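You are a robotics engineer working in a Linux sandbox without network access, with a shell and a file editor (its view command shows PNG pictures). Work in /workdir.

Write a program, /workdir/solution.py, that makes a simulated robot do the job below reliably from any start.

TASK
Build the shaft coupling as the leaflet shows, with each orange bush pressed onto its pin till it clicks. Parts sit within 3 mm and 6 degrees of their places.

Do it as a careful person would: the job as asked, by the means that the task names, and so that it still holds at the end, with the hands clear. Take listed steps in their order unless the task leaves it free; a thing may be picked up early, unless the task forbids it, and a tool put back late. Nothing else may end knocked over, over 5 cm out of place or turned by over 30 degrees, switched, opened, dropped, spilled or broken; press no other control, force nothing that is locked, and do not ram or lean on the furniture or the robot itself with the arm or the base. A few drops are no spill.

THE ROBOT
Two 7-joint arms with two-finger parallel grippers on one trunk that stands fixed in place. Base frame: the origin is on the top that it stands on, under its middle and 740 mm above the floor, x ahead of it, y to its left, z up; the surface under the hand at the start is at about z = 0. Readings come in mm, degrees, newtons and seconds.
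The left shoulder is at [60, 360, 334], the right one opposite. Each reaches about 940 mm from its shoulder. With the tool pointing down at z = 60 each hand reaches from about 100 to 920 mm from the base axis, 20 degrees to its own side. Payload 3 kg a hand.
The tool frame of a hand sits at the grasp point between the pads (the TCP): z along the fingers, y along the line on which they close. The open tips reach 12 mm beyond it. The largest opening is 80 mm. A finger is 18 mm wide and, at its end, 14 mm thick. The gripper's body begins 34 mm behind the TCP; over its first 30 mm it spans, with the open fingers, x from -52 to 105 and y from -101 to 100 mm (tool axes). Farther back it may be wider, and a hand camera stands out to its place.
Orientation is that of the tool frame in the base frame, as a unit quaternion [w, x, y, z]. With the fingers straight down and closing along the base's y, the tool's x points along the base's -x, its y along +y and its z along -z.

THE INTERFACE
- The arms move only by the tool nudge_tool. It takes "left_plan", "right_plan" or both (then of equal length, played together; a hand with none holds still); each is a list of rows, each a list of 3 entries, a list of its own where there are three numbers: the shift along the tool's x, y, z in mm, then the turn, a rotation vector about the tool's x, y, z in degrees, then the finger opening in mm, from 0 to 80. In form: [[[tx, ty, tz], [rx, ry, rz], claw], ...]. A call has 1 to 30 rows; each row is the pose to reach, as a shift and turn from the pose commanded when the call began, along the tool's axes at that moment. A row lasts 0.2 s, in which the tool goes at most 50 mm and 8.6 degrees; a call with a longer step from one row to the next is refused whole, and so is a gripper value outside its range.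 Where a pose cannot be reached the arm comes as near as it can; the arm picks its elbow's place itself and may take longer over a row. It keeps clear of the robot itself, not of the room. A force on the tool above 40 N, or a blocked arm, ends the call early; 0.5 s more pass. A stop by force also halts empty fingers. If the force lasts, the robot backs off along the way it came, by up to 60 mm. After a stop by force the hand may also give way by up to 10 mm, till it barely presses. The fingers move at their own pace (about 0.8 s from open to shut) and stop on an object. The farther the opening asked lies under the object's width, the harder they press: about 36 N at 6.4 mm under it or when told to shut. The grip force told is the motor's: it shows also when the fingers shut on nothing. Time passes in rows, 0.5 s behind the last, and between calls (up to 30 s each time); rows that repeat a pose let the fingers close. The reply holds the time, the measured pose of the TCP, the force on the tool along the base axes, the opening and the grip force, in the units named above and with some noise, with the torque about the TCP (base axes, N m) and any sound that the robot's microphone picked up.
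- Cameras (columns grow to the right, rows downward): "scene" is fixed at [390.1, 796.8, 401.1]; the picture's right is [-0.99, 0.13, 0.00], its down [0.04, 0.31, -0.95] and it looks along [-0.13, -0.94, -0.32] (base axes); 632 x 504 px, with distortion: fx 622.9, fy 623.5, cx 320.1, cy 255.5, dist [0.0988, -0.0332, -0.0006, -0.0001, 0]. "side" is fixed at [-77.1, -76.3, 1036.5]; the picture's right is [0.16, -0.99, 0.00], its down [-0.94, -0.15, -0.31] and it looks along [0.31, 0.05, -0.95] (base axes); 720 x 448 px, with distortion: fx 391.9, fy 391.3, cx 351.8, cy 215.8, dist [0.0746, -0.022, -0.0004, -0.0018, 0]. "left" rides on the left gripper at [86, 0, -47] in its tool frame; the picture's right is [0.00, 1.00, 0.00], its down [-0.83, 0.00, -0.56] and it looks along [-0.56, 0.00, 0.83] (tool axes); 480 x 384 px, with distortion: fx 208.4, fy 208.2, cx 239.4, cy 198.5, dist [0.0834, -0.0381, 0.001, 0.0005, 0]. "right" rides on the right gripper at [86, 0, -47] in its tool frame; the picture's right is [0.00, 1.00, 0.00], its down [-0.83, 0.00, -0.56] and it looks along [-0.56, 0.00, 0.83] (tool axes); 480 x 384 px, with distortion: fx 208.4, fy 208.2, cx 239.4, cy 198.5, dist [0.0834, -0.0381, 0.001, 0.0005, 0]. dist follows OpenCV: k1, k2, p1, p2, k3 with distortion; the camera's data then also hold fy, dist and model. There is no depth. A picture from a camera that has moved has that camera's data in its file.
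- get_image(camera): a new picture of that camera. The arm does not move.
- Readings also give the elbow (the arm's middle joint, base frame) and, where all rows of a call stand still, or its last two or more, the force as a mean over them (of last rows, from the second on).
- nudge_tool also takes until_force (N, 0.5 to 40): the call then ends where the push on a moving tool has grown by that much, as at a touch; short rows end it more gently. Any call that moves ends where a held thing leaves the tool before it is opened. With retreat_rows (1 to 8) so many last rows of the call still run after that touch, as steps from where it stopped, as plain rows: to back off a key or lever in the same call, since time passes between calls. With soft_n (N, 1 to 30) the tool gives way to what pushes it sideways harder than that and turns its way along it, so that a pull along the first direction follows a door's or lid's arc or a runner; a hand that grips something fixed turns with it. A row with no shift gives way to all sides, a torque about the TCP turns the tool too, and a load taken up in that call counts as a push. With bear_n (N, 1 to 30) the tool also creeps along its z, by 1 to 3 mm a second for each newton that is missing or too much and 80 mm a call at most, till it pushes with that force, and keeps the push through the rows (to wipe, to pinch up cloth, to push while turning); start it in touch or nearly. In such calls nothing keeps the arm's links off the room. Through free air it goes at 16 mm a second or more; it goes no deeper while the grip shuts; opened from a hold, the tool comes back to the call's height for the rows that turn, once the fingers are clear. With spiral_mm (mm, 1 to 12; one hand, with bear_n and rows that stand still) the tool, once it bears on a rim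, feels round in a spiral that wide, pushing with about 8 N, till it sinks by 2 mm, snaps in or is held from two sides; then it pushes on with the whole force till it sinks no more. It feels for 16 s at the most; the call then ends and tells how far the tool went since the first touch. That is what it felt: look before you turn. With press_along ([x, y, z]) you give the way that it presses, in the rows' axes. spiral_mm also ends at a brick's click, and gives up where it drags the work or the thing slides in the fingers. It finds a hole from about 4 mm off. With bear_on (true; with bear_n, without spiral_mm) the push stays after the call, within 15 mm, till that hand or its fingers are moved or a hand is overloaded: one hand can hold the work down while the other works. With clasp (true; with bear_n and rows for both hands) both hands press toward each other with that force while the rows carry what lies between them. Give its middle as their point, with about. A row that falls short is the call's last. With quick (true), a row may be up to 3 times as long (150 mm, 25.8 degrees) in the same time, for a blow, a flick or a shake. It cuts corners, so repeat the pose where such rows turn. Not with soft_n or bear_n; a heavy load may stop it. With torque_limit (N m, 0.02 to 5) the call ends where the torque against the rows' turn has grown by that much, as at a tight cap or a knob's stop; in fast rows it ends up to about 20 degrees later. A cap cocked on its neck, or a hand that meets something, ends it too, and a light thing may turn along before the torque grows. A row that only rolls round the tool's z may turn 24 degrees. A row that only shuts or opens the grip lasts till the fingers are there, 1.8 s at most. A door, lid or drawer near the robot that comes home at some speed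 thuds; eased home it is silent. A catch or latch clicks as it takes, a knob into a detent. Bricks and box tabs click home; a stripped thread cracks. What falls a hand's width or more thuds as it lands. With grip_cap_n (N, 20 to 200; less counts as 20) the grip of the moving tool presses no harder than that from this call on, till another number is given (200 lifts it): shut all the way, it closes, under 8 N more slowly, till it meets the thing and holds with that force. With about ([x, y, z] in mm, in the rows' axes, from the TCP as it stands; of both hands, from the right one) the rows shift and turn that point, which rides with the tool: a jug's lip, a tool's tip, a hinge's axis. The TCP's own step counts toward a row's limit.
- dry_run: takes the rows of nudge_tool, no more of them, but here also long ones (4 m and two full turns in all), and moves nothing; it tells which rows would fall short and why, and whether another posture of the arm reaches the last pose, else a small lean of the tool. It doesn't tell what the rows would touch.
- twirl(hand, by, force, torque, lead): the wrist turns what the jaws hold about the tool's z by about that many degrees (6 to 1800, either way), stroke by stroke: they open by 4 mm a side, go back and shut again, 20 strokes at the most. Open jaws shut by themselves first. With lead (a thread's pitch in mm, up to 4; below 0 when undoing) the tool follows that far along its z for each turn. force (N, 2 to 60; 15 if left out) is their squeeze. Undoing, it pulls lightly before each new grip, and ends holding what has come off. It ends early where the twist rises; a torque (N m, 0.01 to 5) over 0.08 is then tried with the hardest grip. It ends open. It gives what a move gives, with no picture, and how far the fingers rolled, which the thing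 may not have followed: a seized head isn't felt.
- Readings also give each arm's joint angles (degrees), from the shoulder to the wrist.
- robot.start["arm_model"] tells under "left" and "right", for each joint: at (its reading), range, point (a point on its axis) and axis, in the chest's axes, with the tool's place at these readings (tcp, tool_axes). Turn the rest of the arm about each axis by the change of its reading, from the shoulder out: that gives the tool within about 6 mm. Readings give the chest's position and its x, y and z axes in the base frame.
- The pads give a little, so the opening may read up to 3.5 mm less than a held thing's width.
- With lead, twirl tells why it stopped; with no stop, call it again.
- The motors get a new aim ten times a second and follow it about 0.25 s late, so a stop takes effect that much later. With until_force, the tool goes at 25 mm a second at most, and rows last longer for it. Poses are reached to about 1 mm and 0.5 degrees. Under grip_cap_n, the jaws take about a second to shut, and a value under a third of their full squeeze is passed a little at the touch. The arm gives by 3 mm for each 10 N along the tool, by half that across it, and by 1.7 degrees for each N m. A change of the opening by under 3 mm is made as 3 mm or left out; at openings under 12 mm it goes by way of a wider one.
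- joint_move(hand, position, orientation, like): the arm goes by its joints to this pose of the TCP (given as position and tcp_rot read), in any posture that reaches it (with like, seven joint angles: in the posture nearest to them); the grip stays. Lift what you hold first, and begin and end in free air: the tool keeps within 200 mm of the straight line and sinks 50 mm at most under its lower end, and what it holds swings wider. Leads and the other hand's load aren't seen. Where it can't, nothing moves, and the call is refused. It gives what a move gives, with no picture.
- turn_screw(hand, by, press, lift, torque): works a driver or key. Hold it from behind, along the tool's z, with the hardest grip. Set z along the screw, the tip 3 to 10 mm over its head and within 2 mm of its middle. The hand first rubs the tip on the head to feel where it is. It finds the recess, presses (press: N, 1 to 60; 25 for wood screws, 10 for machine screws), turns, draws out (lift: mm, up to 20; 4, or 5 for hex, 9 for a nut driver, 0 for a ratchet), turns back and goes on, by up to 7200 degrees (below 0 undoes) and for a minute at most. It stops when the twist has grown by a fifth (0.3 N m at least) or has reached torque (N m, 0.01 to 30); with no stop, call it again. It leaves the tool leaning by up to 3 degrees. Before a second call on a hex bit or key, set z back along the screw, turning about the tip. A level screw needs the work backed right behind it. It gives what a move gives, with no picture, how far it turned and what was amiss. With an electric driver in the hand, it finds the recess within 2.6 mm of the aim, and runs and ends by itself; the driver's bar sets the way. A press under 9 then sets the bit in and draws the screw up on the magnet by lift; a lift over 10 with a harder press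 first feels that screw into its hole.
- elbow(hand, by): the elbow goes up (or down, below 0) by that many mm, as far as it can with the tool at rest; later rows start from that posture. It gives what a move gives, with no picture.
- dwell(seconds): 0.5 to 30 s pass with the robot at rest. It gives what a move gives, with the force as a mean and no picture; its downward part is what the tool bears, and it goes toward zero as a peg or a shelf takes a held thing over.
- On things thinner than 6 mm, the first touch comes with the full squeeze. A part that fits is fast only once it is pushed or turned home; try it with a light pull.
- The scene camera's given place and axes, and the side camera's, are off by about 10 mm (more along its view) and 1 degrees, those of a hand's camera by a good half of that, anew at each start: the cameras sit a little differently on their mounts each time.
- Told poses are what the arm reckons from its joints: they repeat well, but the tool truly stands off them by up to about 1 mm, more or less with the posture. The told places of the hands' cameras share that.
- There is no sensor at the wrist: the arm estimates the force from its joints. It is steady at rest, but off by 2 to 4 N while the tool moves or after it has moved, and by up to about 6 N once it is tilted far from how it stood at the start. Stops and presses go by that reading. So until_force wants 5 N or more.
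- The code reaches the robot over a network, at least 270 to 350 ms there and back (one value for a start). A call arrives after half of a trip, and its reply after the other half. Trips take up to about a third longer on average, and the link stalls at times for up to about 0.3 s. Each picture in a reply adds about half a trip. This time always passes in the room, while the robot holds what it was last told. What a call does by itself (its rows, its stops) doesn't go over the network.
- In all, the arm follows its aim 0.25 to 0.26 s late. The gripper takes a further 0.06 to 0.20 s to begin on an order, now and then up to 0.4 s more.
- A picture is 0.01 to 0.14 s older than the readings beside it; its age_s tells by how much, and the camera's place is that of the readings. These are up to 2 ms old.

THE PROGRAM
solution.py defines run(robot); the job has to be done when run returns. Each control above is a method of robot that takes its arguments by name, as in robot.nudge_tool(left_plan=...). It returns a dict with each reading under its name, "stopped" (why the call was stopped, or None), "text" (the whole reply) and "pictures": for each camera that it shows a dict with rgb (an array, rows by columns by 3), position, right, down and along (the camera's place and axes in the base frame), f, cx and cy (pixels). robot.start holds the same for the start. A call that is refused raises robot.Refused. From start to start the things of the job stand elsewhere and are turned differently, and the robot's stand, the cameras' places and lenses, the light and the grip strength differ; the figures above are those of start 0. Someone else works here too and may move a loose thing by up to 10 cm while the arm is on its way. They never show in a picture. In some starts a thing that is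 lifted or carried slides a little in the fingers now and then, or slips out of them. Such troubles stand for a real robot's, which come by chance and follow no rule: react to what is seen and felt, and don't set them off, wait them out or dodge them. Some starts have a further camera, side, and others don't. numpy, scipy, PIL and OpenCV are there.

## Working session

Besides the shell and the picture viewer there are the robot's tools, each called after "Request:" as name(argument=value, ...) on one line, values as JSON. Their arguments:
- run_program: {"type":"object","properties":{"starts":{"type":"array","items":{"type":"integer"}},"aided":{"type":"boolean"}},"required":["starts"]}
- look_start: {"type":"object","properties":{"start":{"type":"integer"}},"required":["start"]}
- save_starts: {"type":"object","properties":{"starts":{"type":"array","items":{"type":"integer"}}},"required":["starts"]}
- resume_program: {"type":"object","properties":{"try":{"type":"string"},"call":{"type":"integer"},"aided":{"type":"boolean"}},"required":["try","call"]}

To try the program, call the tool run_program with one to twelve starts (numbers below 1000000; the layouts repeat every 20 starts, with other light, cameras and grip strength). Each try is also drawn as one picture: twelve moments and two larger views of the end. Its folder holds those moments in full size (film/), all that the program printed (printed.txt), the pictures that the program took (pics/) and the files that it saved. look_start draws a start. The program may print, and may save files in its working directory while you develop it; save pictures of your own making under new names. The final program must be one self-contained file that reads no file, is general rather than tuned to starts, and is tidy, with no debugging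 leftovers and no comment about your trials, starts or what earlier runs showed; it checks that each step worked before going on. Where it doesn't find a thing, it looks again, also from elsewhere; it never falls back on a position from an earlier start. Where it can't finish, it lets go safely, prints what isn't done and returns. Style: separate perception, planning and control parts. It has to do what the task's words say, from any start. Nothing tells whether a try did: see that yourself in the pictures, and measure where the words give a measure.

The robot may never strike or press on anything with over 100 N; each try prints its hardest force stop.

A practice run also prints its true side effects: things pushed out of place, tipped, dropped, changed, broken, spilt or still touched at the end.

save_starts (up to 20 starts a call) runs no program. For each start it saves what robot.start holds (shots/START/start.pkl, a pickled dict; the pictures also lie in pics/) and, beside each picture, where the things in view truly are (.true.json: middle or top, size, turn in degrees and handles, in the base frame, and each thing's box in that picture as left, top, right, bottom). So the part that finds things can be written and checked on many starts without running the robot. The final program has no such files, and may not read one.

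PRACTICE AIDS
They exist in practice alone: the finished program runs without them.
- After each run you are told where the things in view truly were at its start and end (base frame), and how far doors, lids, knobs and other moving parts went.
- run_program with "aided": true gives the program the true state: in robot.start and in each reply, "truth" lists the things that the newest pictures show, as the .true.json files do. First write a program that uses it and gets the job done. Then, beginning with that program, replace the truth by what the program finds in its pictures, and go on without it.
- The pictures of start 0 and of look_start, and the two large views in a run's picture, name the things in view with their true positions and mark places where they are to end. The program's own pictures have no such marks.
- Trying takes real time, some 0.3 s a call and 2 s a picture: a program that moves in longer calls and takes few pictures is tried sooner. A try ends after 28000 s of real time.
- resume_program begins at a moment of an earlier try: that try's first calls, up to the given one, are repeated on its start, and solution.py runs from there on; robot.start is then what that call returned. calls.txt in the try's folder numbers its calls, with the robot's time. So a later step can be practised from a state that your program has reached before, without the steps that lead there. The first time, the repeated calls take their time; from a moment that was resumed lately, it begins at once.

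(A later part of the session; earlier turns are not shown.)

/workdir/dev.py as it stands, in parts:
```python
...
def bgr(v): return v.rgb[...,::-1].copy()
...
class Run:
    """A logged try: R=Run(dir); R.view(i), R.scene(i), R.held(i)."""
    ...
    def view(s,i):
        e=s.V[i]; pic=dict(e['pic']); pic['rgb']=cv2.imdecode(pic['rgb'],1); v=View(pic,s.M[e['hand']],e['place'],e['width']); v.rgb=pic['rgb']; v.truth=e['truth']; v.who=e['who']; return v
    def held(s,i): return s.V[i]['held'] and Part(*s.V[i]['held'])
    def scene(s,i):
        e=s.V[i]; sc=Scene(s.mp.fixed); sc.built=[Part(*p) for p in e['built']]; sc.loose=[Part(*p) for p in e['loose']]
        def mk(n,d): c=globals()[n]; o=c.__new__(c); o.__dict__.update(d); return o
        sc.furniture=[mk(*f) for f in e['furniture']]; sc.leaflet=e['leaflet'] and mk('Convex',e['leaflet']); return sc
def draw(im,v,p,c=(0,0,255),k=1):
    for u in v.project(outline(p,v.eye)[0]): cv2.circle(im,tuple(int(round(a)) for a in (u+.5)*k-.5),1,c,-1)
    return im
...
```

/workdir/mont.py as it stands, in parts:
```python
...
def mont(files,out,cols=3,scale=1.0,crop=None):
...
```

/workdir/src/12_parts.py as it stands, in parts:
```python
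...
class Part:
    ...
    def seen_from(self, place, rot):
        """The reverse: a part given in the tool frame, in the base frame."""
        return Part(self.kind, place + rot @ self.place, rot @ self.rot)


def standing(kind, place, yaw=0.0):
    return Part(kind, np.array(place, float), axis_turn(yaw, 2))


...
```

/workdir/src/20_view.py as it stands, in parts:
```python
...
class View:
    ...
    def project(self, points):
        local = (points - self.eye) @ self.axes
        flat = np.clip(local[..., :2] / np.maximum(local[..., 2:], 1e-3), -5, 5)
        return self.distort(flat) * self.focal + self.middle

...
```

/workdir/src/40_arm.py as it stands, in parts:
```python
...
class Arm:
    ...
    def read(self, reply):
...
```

```bash
cd /workdir && cat src/41_survey.py src/42_handle.py src/43_job.py devtail.py dev.py
```

```text
class Surveyor:
    """Takes the hands' cameras round the bench and keeps the scene up to date."""

    # Places (x, y, z) and yaws (deg) from which the left hand surveys its side; the right one mirrors them.
    ROUND = ((420, 420, 230, 0), (500, 340, 260, 70), (280, 400, 230, 0), (170, 160, 230, -60),
             (260, 40, 230, -30), (420, 170, 230, 0))
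    SEARCH_POINTS = [np.array([x, y, 0.0]) for x in (110, 300, 480, 600) for y in (-500, -300, -120, 120, 300, 500)]

    def __init__(self, rig):
        self.rig, self.scene = rig, rig.scene

    def view_from(self, options, hands=HANDS):
        """A list with the view from the best of the options; empty if none can be reached."""
        if self.rig.go_over(self.rig.choices(options, hands)) is None:
            return []
        self.rig.arm.set_fingers(20.0)
        return [self.rig.arm.look()]

    def survey(self):
        """Finds the lower half, calibrates both cameras on it, and then finds all else."""
        for arm in self.rig.arms.values():
            arm.opening = 20.0
            arm.move(np.array([min(arm.place[0], 520), arm.place[1], max(arm.place[2], 345)]), rest=3)
        first = min(HANDS, key=lambda hand: abs(self.rig.arms[hand].place[1]))
        views = {hand: [view for pose in self.ROUND for view in self.view_from(self.poses_about(hand, *pose), [hand])]
                 for hand in (first, OTHER[first])}
        matches = {hand: [(view, *match_half("lower half", view, self.scene.solids())) for view in views[hand]] for hand in HANDS}
        _, score, flange = max(matches["left"] + matches["right"], key=lambda match: match[1], default=(None, 0, None))
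        if score < 0.8:
            raise Setback("the lower half was not found")
        self.scene.built = [standing(flange.kind, [*flange.place[:2], 0], yaw_about_z(flange.rot))]
        for hand in (OTHER[first], first):
            self.calibrate(hand, matches[hand])
        views = views["left"] + views["right"]
        self.scene.furnish(views)
        self.scene.update(views)

    @staticmethod
    def poses_about(hand, x, y, z, yaw):
        side = SIDE[hand]
        return [Reach(None, np.array([x, side * y, z + lift]), tool_pose(np.radians(side * yaw + turn), np.radians(-30)),
                      20.0, abs(turn) / 10 + lift / 20, top=z + lift) for turn in (0, -20, 20) for lift in (0.0, 40.0)]

    def calibrate(self, hand, matches):
        """Turns the hand above the lower half, which shows where its camera sits."""
        flange, arm = self.scene.flange, self.rig.arms[hand]
        over = flange.place + 190 * UP
        views = self.view_from([Reach(None, over, tool_pose(yaw), 20.0, 0.0, top=over[2]) for yaw in np.radians(np.arange(-90, 91, 30))], [hand])
        if not views:
            raise Setback("the lower half is out of reach")
        yaw, wrist = yaw_of(arm.rot), self.rig.motion.posture[hand][6]
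        for turn in np.radians([-100, 0, 100]):
            arm.glide(flange.place + 125 * UP, tool_pose(yaw + wrist - turn - SIDE[hand] * np.radians(18)), rest=2)
            views.append(arm.look())
        arm.glide(over)
        close = [(view, *match_half("lower half", view, self.scene.robot_solids)) for view in views[::-1]]
        sightings = [(view, own, 0.05 if view in views[1:] else 0.5) for view, score, own in close + matches
                     if score > 0.8 and np.linalg.norm(own.place - flange.place) < 25]
        if sum(slack < 0.1 for _, _, slack in sightings) < 2:
            raise Setback("the lower half does not show clearly from close by")
        self.scene.built = [calibrate(arm.mount, sightings)]

    def look_around(self, point, sides=3):
        """Looks at a place on the bench from several sides and takes in what has changed there."""
        start = np.arctan2(-point[1], 300 - point[0]) + self.rig.motion.random.uniform(-0.5, 0.5)
        bearings = start + 2 * np.pi * np.arange(sides) / sides
        self.scene.update([view for bearing in bearings for view in self.view_from(view_options(point, bearing, self.scene.solids()))])

    def search(self, kind, near):
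        """Looks for a missing part, ever farther from a place; tells whether it was found."""
        for point in [near] + sorted(self.SEARCH_POINTS, key=lambda point: np.linalg.norm(point - near)):
            if kind not in self.scene.missing():
                break
            if clearance([self.scene.leaflet or LEAFLET_ZONE], point[None] * [1, 1, 0]) > -20:
                self.look_around(point, 3 if point is near else 2)
        return kind not in self.scene.missing()


class Handler:
    """Takes single parts, seats them and puts them down, checking each move by eye and by touch."""

    TOUCH, ENTRY_PUSH, SEAT_PUSH, CLICK_PUSH, FINGER_PUSH = 8.0, 6.5, 9.0, 24.0, 30.0

    def __init__(self, rig):
        self.rig, self.scene, self.planner = rig, rig.scene, rig.planner

    def take(self, part, choices, wary):
        """Picks a loose part up. If wary, any change on the bench near it is a setback."""
        reach = self.rig.go_over(choices)
        if reach is None:
            raise Setback(f"the hand could not be brought over a {part.kind}")
        arm, scene = self.rig.arm, self.scene
        arm.set_fingers(reach.opening)
        views = [arm.look()]
        if scene.gone(part, views) or (wary and scene.differs(views[0])):
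            raise Setback(f"the bench has changed near a {part.kind}")
        found = fit_part(reach.part, views, scene.solids(part))
        scene.refine(views[0])
        reach = reach.onto(found)
        if not self.planner.roomy([reach], without=[part], least=0.0):
            raise Setback(f"a {part.kind} has less room than it seemed")
        tips = reach.place[2] + (finger_points(reach.opening) @ reach.rot[2]).min()
        above = (found.heights[1] + 8 - tips) * reach.way_up
        for offset, step in ((above, 5.0), (0.0, 2.5)):
            if np.linalg.norm((arm.aim - reach.place - (arm.aim[2] - reach.place[2]) * reach.way_up)) > 1:
                arm.glide(reach.place + (arm.aim[2] - reach.place[2]) * reach.way_up, reach.rot)
            arm.glide(reach.place + offset, reach.rot, step=step, until_force=self.TOUCH)
            views.append(arm.look())
            found = fit_part(found, views, scene.solids(part), RESTING if found.upright else FREE)
            if likeness(found, views[-2:], scene.solids(part))[0] < 0.4:
                raise Setback(f"a {part.kind} is not where it seemed")
            reach = reach.onto(found)
        if abs(found.heights[0]) < 2.5:
            found = found.moved(-found.heights[0] * UP)
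        if not arm.grip(between_pads(found.in_frame_of(views[-1].place, views[-1].rot))):
            arm.set_fingers(reach.opening)
            raise Setback(f"the fingers missed a {part.kind}")
        scene.loose.remove(part)
        self.rig.rise()

    def look_with_load(self):
        """A view with a part in the hand; corrects where that part sits between the fingers."""
        arm = self.rig.arm
        view = arm.look()
        arm.held = fit_held(arm.held, view, self.scene.solids())
        view.in_the_way += arm.held.seen_from(view.place, view.rot).solids()
        return view

    def line_up(self, reach, height):
        """Brings the held part's foot to a height above its seat, and right over it."""
        arm = self.rig.arm
        arm.glide(reach.place + height * UP, reach.rot, step=5.0, until_force=self.TOUCH)
        for _ in range(2):
            miss = (reach.part.place - arm.carried.place) * [1, 1, 0]
            if np.abs(miss).max() > 0.6:
                arm.glide(arm.aim + miss)

    def seat(self):
        """Brings the held part into a seat and lets go; tells whether the hand had room for that."""
        arm, scene, kind = self.rig.arm, self.scene, self.rig.arm.held.kind
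        opening, depth = max(arm.width + 7, 16.0), SEATS[kind][1]
        reach = self.rig.go_over(self.rig.choices(seat_options(arm.held, scene.seats(kind), opening), least=0.5))
        if reach is None:
            return False
        if arm.held.shape.holes:
            arm.glide(reach.hover + 60 * heading(yaw_of(reach.rot)))
        views = [self.look_with_load()]
        if arm.held.shape.holes:
            arm.glide(reach.hover)
        arm.clicked = False
        for _ in range(3):
            for height in (depth + 7, depth + 4):
                if height < depth + 5:
                    views = views[:1] + [self.look_with_load()]
                reach = seat_reach(arm.held, scene.measure_seat(reach.part, views), yaw_of(reach.rot), opening)
                self.line_up(reach, height)
            if self.push_in(reach):
                break
            arm.move(arm.aim + (reach.place[2] + depth + 7 - arm.aim[2]) * UP, step=3.0)
        else:
            raise Setback(f"a {kind} does not go into its seat")
        if kind == "bush" and not arm.clicked:
            arm.lower(arm.place[2] - 10, self.CLICK_PUSH, step=1.0)
        arm.release(opening)
        self.rig.rise()
        self.confirm(reach.part)
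        if kind == "bush":
            self.make_click(scene.built[-1])
        return True

    def push_in(self, reach):
        """Lowers the held part into its seat, feeling for the way where it catches; tells whether it went in."""
        arm, (_, depth, slack) = self.rig.arm, SEATS[reach.part.kind]
        home = reach.place[2] - self.scene.flange.place[2]
        if arm.lower(home + depth - 5, self.ENTRY_PUSH, step=0.8):
            arm.lower(home - 6, self.SEAT_PUSH)
        for _ in range(2):
            if arm.place[2] - home > slack:
                arm.feel_for_hole(3.0, self.SEAT_PUSH)
        return arm.place[2] - home <= slack

    def confirm(self, seat):
        """Checks by eye that a part is in its seat, and counts it as fitted."""
        view, solids = self.rig.arm.look(), self.scene.solids()
        found = fit_part(seat, [view], solids, (1.5, 1.5, 1e-4, 1e-6, 1e-6, 0.03))
        if likeness(found, [view], solids)[0] < 0.3 or np.linalg.norm(found.place - seat.place) > 2.5:
            raise Setback(f"a {seat.kind} did not stay in its seat")
        self.scene.built.append(found)

    def make_click(self, bush):
        """Presses a bush with the fingertips, unless it has been heard to click."""
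        for _ in range(2):
            if self.rig.arm.clicked:
                return
            reach = self.rig.go_over(self.rig.choices(press_options(bush), [self.rig.arm.hand], without=self.scene.built))
            if reach is not None:
                arm = self.rig.arm
                arm.set_fingers(reach.opening)
                arm.glide(reach.place + 14 * UP, step=5.0, until_force=self.TOUCH)
                arm.lower(reach.place[2] - 12, self.FINGER_PUSH, step=1.0)
                self.rig.rise()

    def put_down(self):
        """Puts the held part on a free spot of the mat, upright if it can be."""
        arm, scene = self.rig.arm, self.scene
        spots = scene.free_places(arm.held.kind, arm.place * [1, 1, 0])
        reach = self.rig.go_over(self.rig.choices(rest_options(arm.held, spots, max(arm.width + 10, 20.0))))
        if reach is None:
            raise Setback(f"there is no place to put a {arm.held.kind} down")
        self.look_with_load()
        floor = arm.place[2] - arm.carried.heights[0]
        arm.glide(np.array([*arm.aim[:2], floor + 8]), step=5.0, until_force=self.TOUCH)
        arm.lower(floor - 2, 5.0, step=1.0)
        arm.release(reach.opening)
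        self.rig.rise()
        return reach.part.middle


class Job:
    """Works through the leaflet's steps and recovers from setbacks."""

    MAX_SETBACKS = 25

    def __init__(self, robot):
        self.rig = Rig(robot)
        self.scene, self.surveyor, self.handler = self.rig.scene, Surveyor(self.rig), Handler(self.rig)
        self.wary, self.failures = True, {}

    def build(self):
        self.surveyor.survey()
        setbacks = 0
        while self.scene.to_do() and setbacks < self.MAX_SETBACKS:
            try:
                if not self.advance(next(iter(self.scene.to_do()))):
                    return
                self.wary = True
            except Setback as setback:
                print(f"Setback: {setback}.")
                setbacks += 1
                self.wary = False
                self.recover()

    def advance(self, kind):
        """Fits the next part of a kind, or makes the way free for that; tells whether it could go on."""
        if not any(part.kind == kind for part in self.scene.loose):
            return self.surveyor.search(kind, self.scene.flange.place) or any(part.kind == kind for part in self.scene.loose)
        part, choices = self.choose(kind)
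        if part is None:
            return False
        self.failures[part] = self.failures.get(part, 0) + 1
        self.handler.take(part, choices, self.wary)
        if not (part.kind == kind and part.upright and self.handler.seat()):
            self.surveyor.look_around(self.handler.put_down(), 2)
        return True

    def choose(self, kind):
        """The part to take next and the ways to do so: one of the kind, or else one that is in its way."""
        wanted = sorted((part for part in self.scene.loose if part.kind == kind), key=self.difficulty)
        free = [part for part in wanted if len(self.scene.near(part.middle, max(part.shape.bore, 1))) == 1]
        in_the_way = [other for part in wanted for other in self.scene.near(part.middle, 130) if other not in wanted]
        for least in (GraspPlanner.LEAST_GAP, 0.3):
            for part in free + in_the_way:
                choices = self.rig.choices(pick_options(part), without=[part], least=least)
                first = next(choices, None)
                if first is not None:
                    return part, chain([first], choices)
        return None, []

    def difficulty(self, part):
        """Low for a part with room around it, on the working hand's side, that has not been tried in vain."""
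        plainest = sorted(pick_options(part), key=lambda option: option.cost)[:24]
        crowding = min((option.cost for option in self.rig.planner.roomy(plainest, without=[part])), default=9)
        return crowding + 3 * self.failures.get(part, 0) + 0.3 * (np.sign(part.place[1]) != SIDE[self.rig.arm.hand])

    def recover(self):
        """Brings the hand up and empty, and looks at the place where things went wrong."""
        for _ in range(3):
            places = [self.rig.arm.place]
            try:
                self.rig.rise()
                if self.rig.arm.held is not None:
                    places.append(self.handler.put_down())
                for place in places[::-1]:
                    self.surveyor.look_around(place * [1, 1, 0])
                return
            except Setback as setback:
                print(f"Setback: {setback}.")

    def withdraw(self):
        self.rig.rise()
        for arm in (self.rig.arm, self.rig.arms[OTHER[self.rig.arm.hand]]):
            self.rig.park(arm)


def run(robot):
    job = Job(robot)
    try:
        job.build()
    except Setback as setback:
        print(f"Stopped: {setback}.")
    job.withdraw()
    to_do = job.scene.to_do()
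    print("Not fitted: " + ", ".join(f"{count} x {kind}" for kind, count in to_do.items()) if to_do else "The coupling is built.")


# ---- dev harness (not part of the final program) ----
import pickle, sys, time, traceback, copy
_real_run = run
def run(robot):
    LOG = open('log.txt', 'w', buffering=1); V = []; S = dict(n=0, truth=None, t=0, job=None); t0 = time.time()
    np.set_printoptions(precision=1, suppress=True, linewidth=200)
    def who():
        f, out = sys._getframe(2), []
        while f:
            if f.f_code.co_name in ('take','seat','push_in','confirm','make_click','put_down','look_around','calibrate','survey','park','rise','line_up','recover','search','look_with_load','release','grip','rake','inspect'): out.append(f.f_code.co_name)
            f = f.f_back
        return '<'.join(out[:2])
    def say(*a): print(*a, file=LOG)
    class Proxy:
        start, Refused = robot.start, robot.Refused
        def __getattr__(self, name):
            def call(**k):
                S['n'] += 1
                try: r = getattr(robot, name)(**k)
                except robot.Refused as e: say(S['n'], name, who(), 'REFUSED', e); raise
                h = k.get('hand') or k.get('camera') or ('left' if 'left_plan' in k else 'right')
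                ex = [l for l in r['text'].split('\n') if not l.startswith(('time_s','left_','right_','chest','left joints','right joints','stops so far','taken'))]
                if name == 'get_image': S['pic'] = r['pictures'][h]; S['truth'] = r.get('truth'); say(S['n'], 'look', h[0], who(), 'view', len(V))
                elif name == 'dry_run':
                    if 'fall short' in r['text']: say(S['n'], 'dry', ex)
                else:
                    A = S['job'].rig.arms[h]
                    goal = k['position'] if 'position' in k else A.aim + A.aim_rot @ k[h + '_plan'][-1][0]
                    q = np.array(r[h + '_joint angles'])
                    say(S['n'], 'jm' if 'like' in k else 'go', h[0], who(), 't%.0f' % r['time_s'], np.array(goal), 'err', np.array(r[h + '_position']) - goal, 'F', r[h + '_wrist_force'], 'w', r[h + '_width'],
                        ('q %s dq %.0f' % (q.round().astype(int), np.abs(q - k['like']).max())) if 'like' in k else '', [e[:150] for e in ex] or '')
                return r
            return call
    NAME = {'ring':'brass','bush':'orange','upper half':'upper','bar':'line','pin':'drive','lower half':'lower'}
    def err(p):
        T = [t for t in S['truth'] or [] if t['name'].startswith(NAME[p.kind])]
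        if not T: return '%s %s' % (p.kind, p.middle)
        t = min(T, key=lambda t: np.linalg.norm(np.array(t['centre']) - p.middle))
        return '%s %s off %s tilt %.0f/%s%s' % (p.kind, p.middle, p.middle - t['centre'], np.degrees(np.arccos(np.clip(p.axis[2], -1, 1))), t['tilt'], ' yaw %.1f' % wrap(np.degrees(yaw_about_z(p.rot)) - t['yaw'], 30) if p.shape.holes else '')
    def after(cls, name, fn):
        old = getattr(cls, name)
        def new(self, *a, **k):
            r = old(self, *a, **k); fn(self, r, *a); return r
        setattr(cls, name, new)
    pk = lambda p: p and (p.kind, p.place.copy(), p.rot.copy())
    def looked(arm, v):
        sc = S['job'].scene
        V.append(dict(n=S['n'], hand=arm.hand, who=who(), pic={k: (cv2.imencode('.png', x)[1] if k == 'rgb' else x) for k, x in S['pic'].items()}, place=arm.place, rot=arm.rot, width=arm.width, truth=S['truth'], held=pk(arm.held),
                      built=[pk(p) for p in sc.built], loose=[pk(p) for p in sc.loose], furniture=[(type(s).__name__, vars(s)) for s in sc.furniture], leaflet=sc.leaflet and vars(sc.leaflet)))
    after(Arm, 'look', looked)
    after(Arm, 'grip', lambda a, r, h: say('   GRIP', r, 'held', h.place, h.axis * 57.3, err(h.seen_from(a.place, a.rot))))
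    after(Handler, 'look_with_load', lambda s, r: say('   HELD', s.rig.arm.held.place, s.rig.arm.held.axis * 57.3, err(s.rig.arm.carried)))
    after(Scene, 'measure_seat', lambda s, r, *a: say('   SEAT', r.place, err(s.flange)))
    after(Handler, 'confirm', lambda s, r, *a: say('   DONE', err(s.scene.built[-1]), 'from seat', s.scene.built[-1].place - a[0].place, 'click', s.rig.arm.clicked, 'real %.0f' % (time.time() - t0)))
    after(Scene, 'update', lambda s, r, *a: say('   SCENE', [(p.kind, *p.middle.round().astype(int).tolist()) for p in s.loose], 'missing', s.missing()))
    after(Rig, 'go_over', lambda s, r, *a: say('   REACH', r and (r.part and r.part.kind, r.hand, r.place, 'yaw %.0f tilt %.0f cost %.1f' % (np.degrees(yaw_of(r.rot)), np.degrees(np.arccos(min(1, -r.rot[2, 2]))), r.cost), r.opening, r.slanted)) if r is None or r.part else None)
    old = Setback.__init__
    Setback.__init__ = lambda s, m: (old(s, m), say('!!! SETBACK', m))[0]
    oi = Job.__init__
    def init(s, r): S['job'] = s; oi(s, r)
    Job.__init__ = init
    try: _real_run(Proxy())
    except Exception: say(traceback.format_exc()); print(traceback.format_exc()[-900:])
    finally:
        pickle.dump(dict(views=V, mounts={h: vars(a.mount) for h, a in S['job'].rig.arms.items()}), open('views.pkl', 'wb'))
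        print('calls', S['n'], 'views', len(V), 'real %.0f s' % (time.time() - t0), 'cpu %.0f' % time.process_time())
import pickle,sys,glob,time
for f in sorted(glob.glob('src/[0-3]*.py')): exec(compile(open(f).read(),f,'exec'))
from mont import mont
np.set_printoptions(precision=2,suppress=True,linewidth=200)
def q2R(q): return Rotation.from_quat([q[1],q[2],q[3],q[0]]).as_matrix()
LOGS=['runs/008_start18','runs/009_start5']+['runs/010_start%d'%s for s in (2,3,9,10,12,13)]
def load(d):
    L=pickle.load(open(d+'/log.pkl','rb')); M={}; V=[]; T={}
    for l in L:
        h=l['cam']
        if h not in HANDS: continue
        p=np.array(l['state'][h+'_position'])
        if h not in M: M[h]=Mount(l['pic'],p,q2R(l['state'][h+'_tcp_rot']))
        v=View(l['pic'],M[h],p,l['state'][h+'_width']); v.tag=l['tag']; v.hand=h; v.rgb=l['pic']['rgb']; v.truth=l['truth']; V.append(v)
        for t in l['truth'] or []: T[(t['name'],tuple(t['centre']))]=t
    return V,M,list(T.values())
def classes(v):
    col=dict(mat=(40,70,40),dark=(255,0,255),orange=(0,90,255),brass=(0,255,255),steel=(230,230,230),blue=(255,80,0))
    return np.clip(sum(v.evidence[k][...,None]*np.array(c) for k,c in col.items()),0,255).astype(np.uint8)
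def bgr(v): return v.rgb[...,::-1].copy()
def mask(v,solids):
    u=np.stack(np.meshgrid(np.arange(v.size[0]),np.arange(v.size[1])),-1).reshape(-1,2).astype(float)
    return shadowed(solids,v.eye,v.on_plane(u,0)).reshape(v.size[::-1])
def draw_mask(im,m,c=(0,0,255)):
    im[m&~ndimage.binary_erosion(m)]=c; return im
def loadcal(d):
    V,M,T=load(d)
    for h,(o,t) in pickle.load(open(d+'/mount.pkl','rb')).items(): M[h].offset,M[h].turn=o,t
    return V,M,T
class Run:
    """A logged try: R=Run(dir); R.view(i), R.scene(i), R.held(i)."""
    def __init__(s,d):
        d=glob.glob('runs/'+d+'*')[0] if not d.startswith('runs') else d
        L=pickle.load(open(d+'/views.pkl','rb')); s.V=L['views']; s.M={}
        for h,m in L['mounts'].items(): s.M[h]=Mount.__new__(Mount); s.M[h].__dict__.update(m)
        s.mp=MotionPlanner(pickle.load(open('shots/0/start.pkl','rb'))); s.mp.posture=dict(s.mp.parked)
    def view(s,i):
        e=s.V[i]; pic=dict(e['pic']); pic['rgb']=cv2.imdecode(pic['rgb'],1); v=View(pic,s.M[e['hand']],e['place'],e['width']); v.rgb=pic['rgb']; v.truth=e['truth']; v.who=e['who']; return v
    def held(s,i): return s.V[i]['held'] and Part(*s.V[i]['held'])
    def scene(s,i):
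        e=s.V[i]; sc=Scene(s.mp.fixed); sc.built=[Part(*p) for p in e['built']]; sc.loose=[Part(*p) for p in e['loose']]
        def mk(n,d): c=globals()[n]; o=c.__new__(c); o.__dict__.update(d); return o
        sc.furniture=[mk(*f) for f in e['furniture']]; sc.leaflet=e['leaflet'] and mk('Convex',e['leaflet']); return sc
def draw(im,v,p,c=(0,0,255),k=1):
    for u in v.project(outline(p,v.eye)[0]): cv2.circle(im,tuple(int(round(a)) for a in (u+.5)*k-.5),1,c,-1)
    return im
def true_of(v,p):
    N={'ring':'brass','bush':'orange','upper half':'upper','bar':'line','pin':'drive','lower half':'lower'}
    return min((t for t in v.truth or [] if t['name'].startswith(N[p.kind])),key=lambda t:np.linalg.norm(t['centre']-p.middle),default=None)
```

View /workdir/start0/pics/000_scene.png

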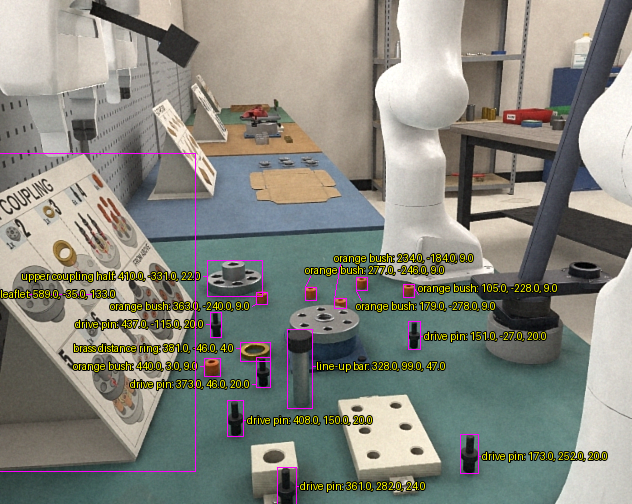

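```bash
cd /workdir && ls runs runs/013_start25 && cat runs/013_start25/printed.txt && grep -n "SETBACK\|DONE" runs/013_start25/log.txt | cut -c1-220
```

```text
runs:
002_start0
003_start0
004_start0
005_start0
006_start1
007_start10
007_start12
007_start13
007_start15
007_start18
007_start2
007_start3
007_start5
007_start6
007_start9
008_start18
009_start5
010_start10
010_start12
010_start13
010_start2
010_start3
010_start9
011_start20
012_start21
013_start23
013_start24
013_start25
013_start38

runs/013_start25:
calls.txt
film
film.png
log.txt
pics
printed.txt
solution.py
views.pkl
Setback: a pin did not stay in its seat.
Setback: the bench has changed near a pin.
Setback: the bench has changed near a pin.
Not fitted: 1 x pin, 6 x bush, 1 x upper half, 1 x bar
calls 381 views 124 real 767 s cpu 109
78:   DONE ring [330.4   8.9  54.1] off [ 0.4 -1.1  0.1] tilt 0/0 from seat [-0.3 -0.4  0. ] click False real 128
108:   DONE pin [360.3  26.4  55.5] off [ 0.3 -0.6  0.5] tilt 0/0 from seat [-0.1 -0.4 -0. ] click False real 171
136:!!! SETBACK a pin did not stay in its seat
174:   DONE pin [301.8 -11.3  55. ] off [ 0.8 -0.3 -0. ] tilt 0/0 from seat [ 0.1  0.  -0. ] click False real 307
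181:!!! SETBACK the bench has changed near a pin
216:   DONE pin [327.   42.6  54.8] off [ 0.  -1.4 -0.2] tilt 0/0 from seat [-1.  -0.1 -0. ] click False real 420
247:   DONE pin [362.1  -6.   55.7] off [ 0.1 -1.   0.7] tilt 0/0 from seat [0.  0.5 0. ] click False real 472
254:!!! SETBACK the bench has changed near a pin
290:   DONE pin [331.9 -26.8  55.4] off [-0.1 -1.8  0.4] tilt 0/0 from seat [-0.5 -0.5  0. ] click False real 535
```

```bash
cd /workdir && sed -n 108,190p runs/013_start25/log.txt | cut -c1-230
```

```text
   DONE pin [360.3  26.4  55.5] off [ 0.3 -0.6  0.5] tilt 0/0 from seat [-0.1 -0.4 -0. ] click False real 171
96 jm l take t207 [429.5 132.2 155. ] err [ 0.  -0.1  0.6] F [-0.6, 0.1, -0.5] w 16.3 q [ 60  -1 -29 150   0  31  77] dq 3 
   REACH ('pin', 'left', array([429.5, 132.2,  36.4]), 'yaw 45 tilt 0 cost 0.3', 22.0, False)
98 go l take t209 [429.5 132.2 155. ] err [ 0.  -0.1 -0. ] F [-1.1, -0.1, -0.3] w 22.2  
99 look l take view 32
100 go l take t215 [430.  132.4  59.4] err [-0.3  0.  -0.1] F [-0.4, 0.4, 0.0] w 22.2  
101 look l take view 33
102 go l take t216 [431.  133.2  59.4] err [-0.2 -0.1 -0.1] F [-0.3, 0.7, 0.0] w 22.2  
103 go l take t220 [431.  133.2  36.5] err [-0.1  0.   0.2] F [-0.2, 1.8, -0.4] w 22.2  
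104 look l take view 34
105 go l grip<take t222 [431.  133.2  36.5] err [-0.1  0.   0.2] F [-0.2, 1.7, -0.4] w 7.0  
   GRIP True held [-0.5  0.  36.7] [  0.    0.  -57.3] pin [431.2 133.5  20. ] off [ 2.2  0.5 -0. ] tilt 0/0
106 go l rise<take t225 [431.  133.2 155. ] err [-0.1  0.2  0.1] F [-0.3, 0.9, -0.8] w 7.0  
107 jm l seat t229 [299.8  26.8 154.7] err [ 0.  -0.1 -0.2] F [-1.1, 1.9, -1.1] w 7.0 q [ 56  -4  -2 154   0  30  25] dq 2 
   REACH ('pin', 'left', array([299.8,  26.8,  72.2]), 'yaw -30 tilt 0 cost 0.7', 16.0, False)
109 look l look_with_load<seat view 35
   HELD [-0.5 -0.  36.7] [  0.    0.  -57.3] pin [300.2  26.5 137.8] off [ 1.2 -1.5 -0.2] tilt 0/0
   SEAT [299.3  26.2  35.1] lower half [329.5   9.1  25.1] off [ 0.5 -0.9 -5.9] tilt 0/0 yaw 0.5
110 go l line_up<seat t234 [298.9  26.4  93.8] err [0.2 0.2 0.1] F [0.5, 0.8, 0.0] w 7.0  
111 look l look_with_load<seat view 36
   HELD [-0.5 -0.  36.7] [  0.    0.  -57.3] pin [299.4  26.5  77.2] off [ 1.4 -1.5  0.2] tilt 0/0
   SEAT [299.5  25.9  34.9] lower half [329.7   8.8  24.9] off [ 0.7 -1.2 -6.1] tilt 0/0 yaw 0.4
112 go l line_up<seat t236 [299.1  26.1  90.6] err [-0.   0.2  0.3] F [0.1, 1.2, -0.4] w 7.0  
113 go l push_in<seat t239 [299.1  26.1  81.7] err [ 0.6 -0.1  2.4] F [0.6, 0.4, -1.4] w 7.0  ["stopped in row 13 (left hand): the force on the tool changed by as much as was asked; the commanded pose now lies on the row's line, a
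114 go l push_in<seat t248 [299.1  26.1  84.1] err [  1.4  -3.2 -14.4] F [-1.3, 0.0, 1.2] w 7.3  ['the left tool went since the first touch: [0.1, -2.9, -2.0]', 'stopped in row 3 (left hand): it sank and bears again, or is held fr
115 go l release<seat t250 [300.5  22.9  69.7] err [ 0.   0.  -0.1] F [-0.6, 0.0, -0.3] w 16.3  
116 go l rise<seat t252 [300.5  22.9 154.7] err [-0.2  0.1  0.2] F [0.5, 0.4, -0.1] w 16.3  
117 look l confirm<seat view 37
!!! SETBACK a pin did not stay in its seat
118 jm l look_around<recover t256 [ 330.3 -107.3  191.1] err [ 0.3 -0.3 -0.1] F [-0.2, 0.5, -0.5] w 16.3 q [ 59  23   1 106   0  76   0] dq 1 
119 go l look_around<recover t257 [ 330.3 -107.3  191.1] err [ 0.4 -0.2 -0.2] F [-0.3, 0.7, -0.4] w 20.2  
120 look l look_around<recover view 38
121 jm l look_around<recover t261 [419.4  34.8 191.1] err [ 0.  -1.   0.1] F [-1.2, 0.2, -0.1] w 20.2 q [ 41  14   0 120   5  71   8] dq 0 
122 look l look_around<recover view 39
123 jm l look_around<recover t265 [259.6  11.9 191.1] err [ 1.2  0.  -0.1] F [0.6, 0.7, 0.2] w 20.2 q [ 50   2  10 136   0  67   0] dq 5 
124 look l look_around<recover view 40
   SCENE [('upper half', 360, -316, 23), ('bush', 202, -38, 9), ('bush', 434, -64, 9), ('bush', 340, -76, 9), ('bush', 238, -95, 10), ('bush', 428, 91, 9), ('bush', 242, -348, 9), ('bar', 559, 323, 47), ('pin', 229, 124, 20), ('pi
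125 jm l park<take t270 [410.5 347.8 355.5] err [1.  0.3 0.1] F [0.1, 0.2, 0.1] w 20.2 q [ 31 -41 -25 149 -17  69  20] dq 2 
126 jm l park<take t271 [307.8 620.4 331.5] err [ 1.  -0.1  0.5] F [0.0, 0.0, -0.2] w 20.2 q [ 27 -72 -56 146 -52  91  44] dq 4 
127 jm r take t274 [ 451.9 -306.1  328.1] err [-0.2  0.3  0. ] F [0.3, 0.6, 0.6] w 47.5 q [ 44 -32 -34 146 -19  63  47] dq 3 
128 jm r take t276 [229.  123.6 155. ] err [-0.6  0.3 -0.1] F [0.4, -0.1, 2.4] w 47.5 q [ 68  10   3 135  -1  35  42] dq 1 
   REACH ('pin', 'right', array([229. , 123.6,  37.3]), 'yaw 30 tilt 0 cost 0.4', 22.0, False)
130 go r take t278 [229.  123.6 155. ] err [-0.1 -0.1 -0.1] F [0.5, 0.1, 1.7] w 22.4  
131 look r take view 41
132 go r take t283 [229.6 123.8  60.3] err [-0.4 -0.1  0.2] F [-0.3, -1.6, 2.6] w 22.4  
133 look r take view 42
134 go r take t287 [230.  124.2  37.5] err [-0.5 -0.1 -0. ] F [0.1, -0.3, 2.3] w 22.4  
135 look r take view 43
136 go r grip<take t289 [230.  124.2  37.5] err [-0.5 -0.1  0.1] F [0.1, -0.2, 2.4] w 7.3  
   GRIP True held [-0.1  0.  37.5] [ -0.    0.  -57.3] pin [229.7 124.2  20.1] off [ 0.7 -0.8  0.1] tilt 0/0
137 go r rise<take t292 [230.  124.2 155. ] err [ 0.3  0.2 -0.1] F [-0.7, -0.6, 0.9] w 7.3  
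138 jm r seat t295 [299.6  -8.9 155.5] err [ 0.6 -0.3 -0.3] F [1.4, -0.5, 1.3] w 7.3 q [ 56  -2  -1 152   0  30  25] dq 7 
   REACH ('pin', 'right', array([299.6,  -8.9,  72.4]), 'yaw 30 tilt 0 cost 0.5', 16.0, False)
140 look r look_with_load<seat view 44
   HELD [-0.1  0.  37.5] [ -0.    0.  -57.3] pin [300.3  -9.1 137.7] off [ 1.3 -1.1 -0.3] tilt 0/0
   SEAT [301.6 -11.5  34.9] lower half [330.5   7.8  24.9] off [ 0.5 -1.2 -6.1] tilt 0/0 yaw -0.4
141 go r line_up<seat t300 [301.5 -11.6  94.4] err [-0.2  0.4  0.3] F [0.1, -1.4, 2.7] w 7.3  
142 look r look_with_load<seat view 45
   HELD [-0.1  0.  37.5] [ -0.    0.  -57.3] pin [301.4 -11.1  77.2] off [ 0.4 -0.1  0.2] tilt 0/0
   SEAT [301.7 -11.3  35. ] lower half [330.6   8.1  25. ] off [ 0.6 -0.9 -6. ] tilt 0/0 yaw -0.2
143 go r line_up<seat t302 [301.6 -11.4  91.5] err [-0.5  0.4  0.3] F [1.0, -0.8, 2.4] w 7.3  
144 go r push_in<seat t305 [301.6 -11.4  82.5] err [-0.4  0.6 -0.3] F [0.9, -0.8, 1.5] w 7.3  
145 go r push_in<seat t308 [301.6 -11.4  66.5] err [0.  0.2 5.8] F [0.7, -0.9, 1.5] w 7.3  ["stopped in row 10 (right hand): the force on the tool changed by as much as was asked; the commanded pose now lies on the row's line, as 
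146 go r release<seat t310 [301.6 -11.4  72.3] err [0.  0.2 0. ] F [0.5, -1.0, 1.2] w 16.3  
147 go r rise<seat t312 [301.6 -11.4 155.5] err [ 0.1 -0.1  0.1] F [0.3, -1.4, 1.0] w 16.3  
148 look r confirm<seat view 46
   DONE pin [301.8 -11.3  55. ] off [ 0.8 -0.3 -0. ] tilt 0/0 from seat [ 0.1  0.  -0. ] click False real 307
149 jm r park<take t316 [ 415.8 -303.3  360.5] err [-0.4 -0.2 -0.2] F [-0.3, 0.0, 1.2] w 16.3 q [ 39 -39 -26 147 -17  70  54] dq 3 
150 jm r park<take t318 [ 307.8 -620.4  331.5] err [ 0.3 -0.3 -0.2] F [0.7, -0.1, 2.0] w 16.3 q [ 27 -72 -56 146 -52  91  45] dq 4 
151 jm l take t321 [433.1 373.7 155. ] err [-0.3 -0.2 -0.1] F [0.0, 0.3, 0.3] w 20.2 q [ -4 -10   2 161   1  28  42] dq 1 
   REACH ('pin', 'left', array([433.1, 373.7,  37.1]), 'yaw 45 tilt 0 cost 1.0', 22.0, False)
153 go l take t323 [433.1 373.7 155. ] err [-0.2 -0.2 -0.1] F [-0.1, 0.3, 0.3] w 23.1  
154 look l take view 47
!!! SETBACK the bench has changed near a pin
155 jm l look_around<recover t326 [451.7 303.8 191.1] err [-0.5 -0.3 -0.2] F [-0.4, 0.7, -0.2] w 23.1 q [  3   1   4 138   3  66   5] dq 4 
156 go l look_around<recover t328 [451.7 303.8 191.1] err [ 0.2 -0.  -0.1] F [-0.9, 0.1, -0.3] w 20.2  
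157 look l look_around<recover view 48
158 jm l look_around<recover t331 [571.  374.3 191.1] err [-0.3  0.   0.2] F [-1.4, 0.2, 1.1] w 20.2 q [ -2  18   0 114  -1  73  -1] dq 0 
159 look l look_around<recover view 49
160 jm l look_around<recover t334 [450.3 442.4 191.1] err [ 0.3 -0.7 -0.1] F [-0.7, 0.6, -0.5] w 20.2 q [-24   1  14 137  -5  66  -7] dq 5 
161 look l look_around<recover view 50
   SCENE [('upper half', 360, -316, 23), ('bush', 202, -38, 9), ('bush', 434, -64, 9), ('bush', 340, -76, 9), ('bush', 238, -95, 10), ('bush', 428, 91, 9), ('bush', 242, -348, 9), ('bar', 559, 323, 47), ('pin', 433, 374, 20), ('pi
162 jm l take t340 [472.5 196.4 155. ] err [ 0.2  0.6 -0.4] F [0.3, 0.6, -0.2] w 20.2 q [ -7   1  28 148   0  31  -8] dq 35 
```

```bash
cd /workdir; cat truth.py; cat mont.py; cat t10.py
```

```text
import json,glob,numpy as np
def truth(s):
    out={}
    for f in glob.glob(f'shots/{s}/pics/*.true.json'):
        for t in json.load(open(f))['things']:
            out[(t['name'],tuple(t['centre']))]=t
    return list(out.values())
if __name__=='__main__':
    for s in range(20):
        T=truth(s)
        print('==',s)
        for n in sorted(set(t['name'] for t in T)):
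            print('  ',n[:12],[tuple(int(v) for v in t['centre'])+((t['tilt'],) if t['tilt'] else ())+((int(t['yaw']),) if n in('leaflet',) else ()) for t in T if t['name']==n])
import cv2,sys,numpy as np,os
def mont(files,out,cols=3,scale=1.0,crop=None):
    ims=[]
    for f in files:
        im=cv2.imread(f) if isinstance(f,str) else f
        if crop: im=im[crop[1]:crop[3],crop[0]:crop[2]]
        im=cv2.resize(im,None,fx=scale,fy=scale,interpolation=cv2.INTER_CUBIC)
        if isinstance(f,str): cv2.putText(im,os.path.basename(f)[:-4],(3,14),0,0.5,(0,255,255),1)
        ims.append(im)
    h=max(i.shape[0] for i in ims); w=max(i.shape[1] for i in ims)
    ims=[cv2.copyMakeBorder(i,0,h-i.shape[0],0,w-i.shape[1],0) for i in ims]
    while len(ims)%cols: ims.append(np.zeros_like(ims[0]))
    cv2.imwrite(out,np.vstack([np.hstack(ims[i:i+cols]) for i in range(0,len(ims),cols)]))
if __name__=='__main__':
    mont(sys.argv[4:],sys.argv[1],int(sys.argv[2]),float(sys.argv[3]))
exec(open('dev.py').read())
from truth import truth
NAME={'ring':'brass','bush':'orange','upper half':'upper','bar':'line','pin':'drive'}
for s in map(int,sys.argv[1:]) if sys.argv[1:] else range(20):
    st=pickle.load(open(f'shots/{s}/start.pkl','rb')); mp=MotionPlanner(st); sc=Scene(mp.fixed); gp=GraspPlanner(mp,sc); T=truth(s)
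    mp.posture=dict(mp.parked)
    lf=[t for t in T if t['name']=='leaflet'][0]; back=heading(np.radians(lf['yaw']+90)); side=np.cross(UP,back); foot=np.array([*lf['centre'][:2],0])-99*back
    sc.leaflet=Convex([(foot,195*UP-268*back),(foot+195*back,back),(268*UP,UP),(foot+212*side,side),(foot-212*side,-side)])
    sc.built=[standing('lower half',[2000,0,0])]
    for t in T:
        for k in NAME:
            if t['name'].startswith(NAME[k]): sc.loose.append(standing(k,[*t['centre'][:2],0]))
    t0=time.time(); out=''
    for k in STEPS:
        for p in [p for p in sc.loose if p.kind==k]:
            o=pick_options(p); r=[next(gp.ranked(o,HANDS,without=[p]),None)]
            b=min([x for x in r if x],key=lambda x:x.cost,default=None)
            if b:
                pass
            if b is None or b.cost>4.5: out+=' | %s %s n=%d '%(k,p.place[:2].astype(int),len(o))+('NONE' if b is None else '%s %.1f tilt %.0f%s'%(b.hand[0],b.cost,np.degrees(np.arccos(-b.rot[2,2])),'s'*b.slanted))
        sc.loose=[p for p in sc.loose if p.kind!=k]
    print(s,'%.0fs'%(time.time()-t0),out,flush=True)
```

```bash
cd /workdir && cat > t15.py <<'E'
exec(open('dev.py').read())
R=Run('013_start25')
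ims=[]
for i in (34,35,36,37):
    v=R.view(i); sc=R.scene(i)
    print(i,v.who,v.place,[(t['name'][:5],t['centre'],t['tilt']) for t in v.truth if abs(t['centre'][0]-330)<60 and abs(t['centre'][1]-9)<60 or i==34 and abs(t['centre'][0]-430)<20])
    print([ (p.kind,p.place) for p in sc.built])
    k=3; im=cv2.resize(bgr(v),None,fx=k,fy=k,interpolation=cv2.INTER_CUBIC)
    for p in sc.built: draw(im,v,p,k=k)
    if R.held(i): draw(im,v,R.held(i).seen_from(v.place,v.rot),(0,255,0),k)
    if i==37: draw(im,v,standing('pin',[299.5,25.9,35]),(0,255,0),k)
    c=(v.project(np.array([300,25,60.]) if i>34 else v.place)*k).astype(int)
    ims.append(im[max(c[1]-250,0):c[1]+250,max(c[0]-300,0):c[0]+300])
mont(ims,'v/a.png',2)
E
python t15.py
```

```text
34 take [430.9 133.2  36.7] [('brass', [330.0, 10.0, 54.0], 0), ('drive', [429.0, 133.0, 20.0], 0), ('drive', [360.0, 27.0, 55.0], 0), ('drive', [431.0, 375.0, 20.0], 0), ('orang', [434.0, -63.0, 9.0], 0), ('orang', [427.0, 93.0, 9.0], 0), ('lower', [329.0, 10.0, 31.0], 0)]
[('lower half', array([330.32,   9.29,   0.55])), ('ring', array([330.  ,   8.89,  50.55])), ('pin', array([360.28,  26.37,  35.55]))]
35 look_with_load<seat [299.8  26.7 154.5] [('brass', [330.0, 10.0, 54.0], 0), ('drive', [299.0, 28.0, 138.0], 0), ('drive', [360.0, 27.0, 55.0], 0), ('lower', [329.0, 10.0, 31.0], 0)]
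[('lower half', array([330.32,   9.29,   0.55])), ('ring', array([330.  ,   8.89,  50.55])), ('pin', array([360.28,  26.37,  35.55]))]
36 look_with_load<seat [299.1  26.6  93.9] [('brass', [330.0, 10.0, 54.0], 0), ('drive', [298.0, 28.0, 77.0], 0), ('drive', [360.0, 27.0, 55.0], 0), ('lower', [329.0, 10.0, 31.0], 0)]
[('lower half', array([329.53,   9.1 ,   0.06])), ('ring', array([329.21,   8.7 ,  50.06])), ('pin', array([359.42,  26.3 ,  35.06]))]
37 confirm<seat [300.3  23.  154.9] [('brass', [330.0, 9.0, 54.0], 0), ('drive', [299.0, 25.0, 55.0], 0), ('drive', [359.0, 29.0, 55.0], 0), ('lower', [330.0, 9.0, 31.0], 0)]
[('lower half', array([329.75,   8.75,  -0.06])), ('ring', array([329.43,   8.36,  49.94])), ('pin', array([359.63,  25.95,  34.94]))]
```

View /workdir/v/a.png

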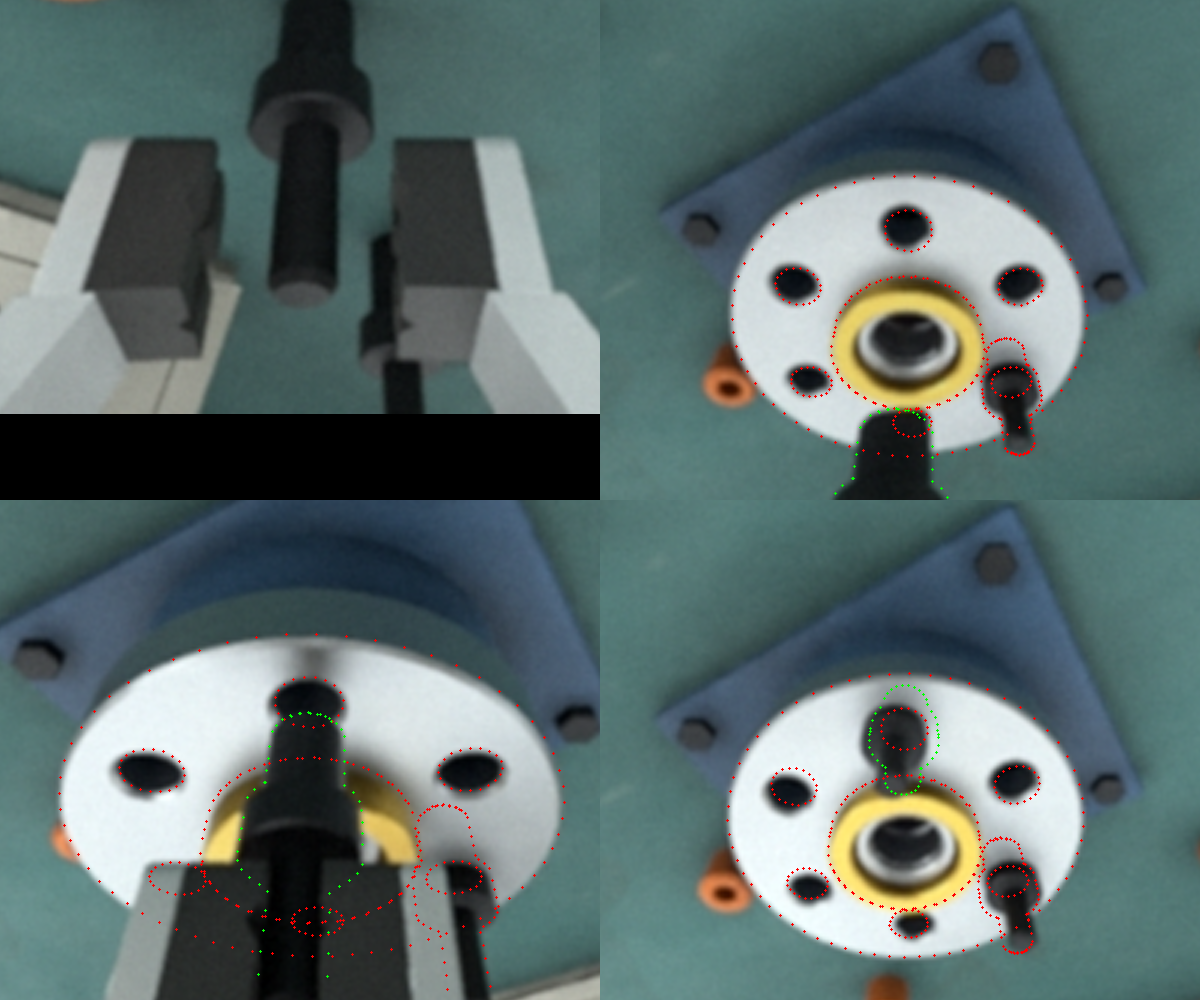

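```bash
cd /workdir && cat runs/013_start38/printed.txt && grep -n "SETBACK\|DONE\|SCENE\|GRIP\|REACH None" runs/013_start38/log.txt | sed -e "s/('upper half'[^)]*), //; s/('bush'[^)]*), //g" | cut -c1-250
```

```text
Setback: a pin slipped out of the hand.
Not fitted: 1 x pin, 6 x bush, 1 x upper half, 1 x bar
calls 259 views 74 real 494 s cpu 64
51:   SCENE [('ring', 129, 242, 5), ('bar', 394, 152, 47), ('pin', 415, 211, 9), ('pin', 247, 100, 21), ('pin', 446, -25, 20), ('pin', 266, -66, 20), ('pin', 455, 19, 20), ('pin', 414, 104, 20)] missing []
66:   GRIP True held [ 6.4  0.  16.4] [-19.6   0.  -53.9] ring [130.9 241.2   3.9] off [-0.1 -0.8 -0.1] tilt 0/0
83:   DONE ring [330.3  10.1  54.6] off [0.3 0.1 0.6] tilt 0/0 from seat [-0.  -0.3  0. ] click False real 140
93:   GRIP True held [-0.2  0.  36.9] [ -0.    0.  -57.3] pin [445.8 -25.5  20.1] off [-0.2 -0.5  0.1] tilt 0/0
110:   DONE pin [360.   27.4  55.2] off [-1.  -0.6  0.2] tilt 0/0 from seat [-0.1 -0.2  0. ] click False real 179
123:   GRIP True held [ 0.3  0.  38. ] [ -0.2   0.  -57.3] pin [266.7 -66.1  20.1] off [ 0.7 -0.1  0.1] tilt 0/0
140:   DONE pin [331.1 -25.   55.3] off [ 0.1 -0.   0.3] tilt 0/0 from seat [ 0.4 -0.3 -0. ] click False real 226
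153:   GRIP True held [-0.5  0.  37.9] [  0.2  -0.  -57.3] pin [247.3 100.6  20.1] off [ 0.3 -0.4  0.1] tilt 0/0
155:!!! SETBACK a pin slipped out of the hand
164:   SCENE [('bar', 394, 152, 47), ('pin', 415, 211, 9), ('pin', 455, 20, 20), ('pin', 414, 104, 20), ('pin', 281, 90, 10)] missing []
175:   GRIP True held [ 0.1  0.  37.2] [  0.   -0.  -57.3] pin [456.4  19.9  20.1] off [ 1.4 -0.1  0.1] tilt 0/0
192:   DONE pin [300.5  27.7  55.6] off [-0.5 -0.3  0.6] tilt 0/0 from seat [ 0.3 -0.1 -0. ] click False real 306
206:   GRIP True held [-6.7  0.  37.5] [ 10.1  -0.  -56.4] pin [413.6 102.8  20.1] off [-0.4 -1.2  0.1] tilt 0/0
223:   DONE pin [360.9  -7.4  55. ] off [-0.1 -0.4 -0. ] tilt 0/0 from seat [-0.4 -0.1 -0. ] click False real 358
233:   GRIP True held [-0.1  0.  89.9] [  0.    0.  -57.3] bar [394.4 151.7  46.6] off [ 0.4 -1.3 -0.4] tilt 0/0
248:   SCENE [('pin', 415, 211, 9), ('pin', 281, 90, 10), ('bar', 440, 21, 47)] missing []
261:   GRIP True held [-29.6   0.   26.4] [ 48.1  -0.  -31.1] pin [415.2 210.3   9.2] off [-0.8 -0.7  0.2] tilt 81/80
276:   SCENE [('pin', 281, 90, 10), ('bar', 440, 21, 47), ('pin', 440, 79, 20)] missing []
286:   GRIP True held [-0.4  0.  37.1] [ -0.2  -0.  -57.3] pin [440.7  80.3  20. ] off [0.7 0.3 0. ] tilt 0/0
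303:   DONE pin [300.2  -6.4  55.1] off [0.2 0.6 0.1] tilt 0/0 from seat [0.1 0.2 0. ] click False real 491
```

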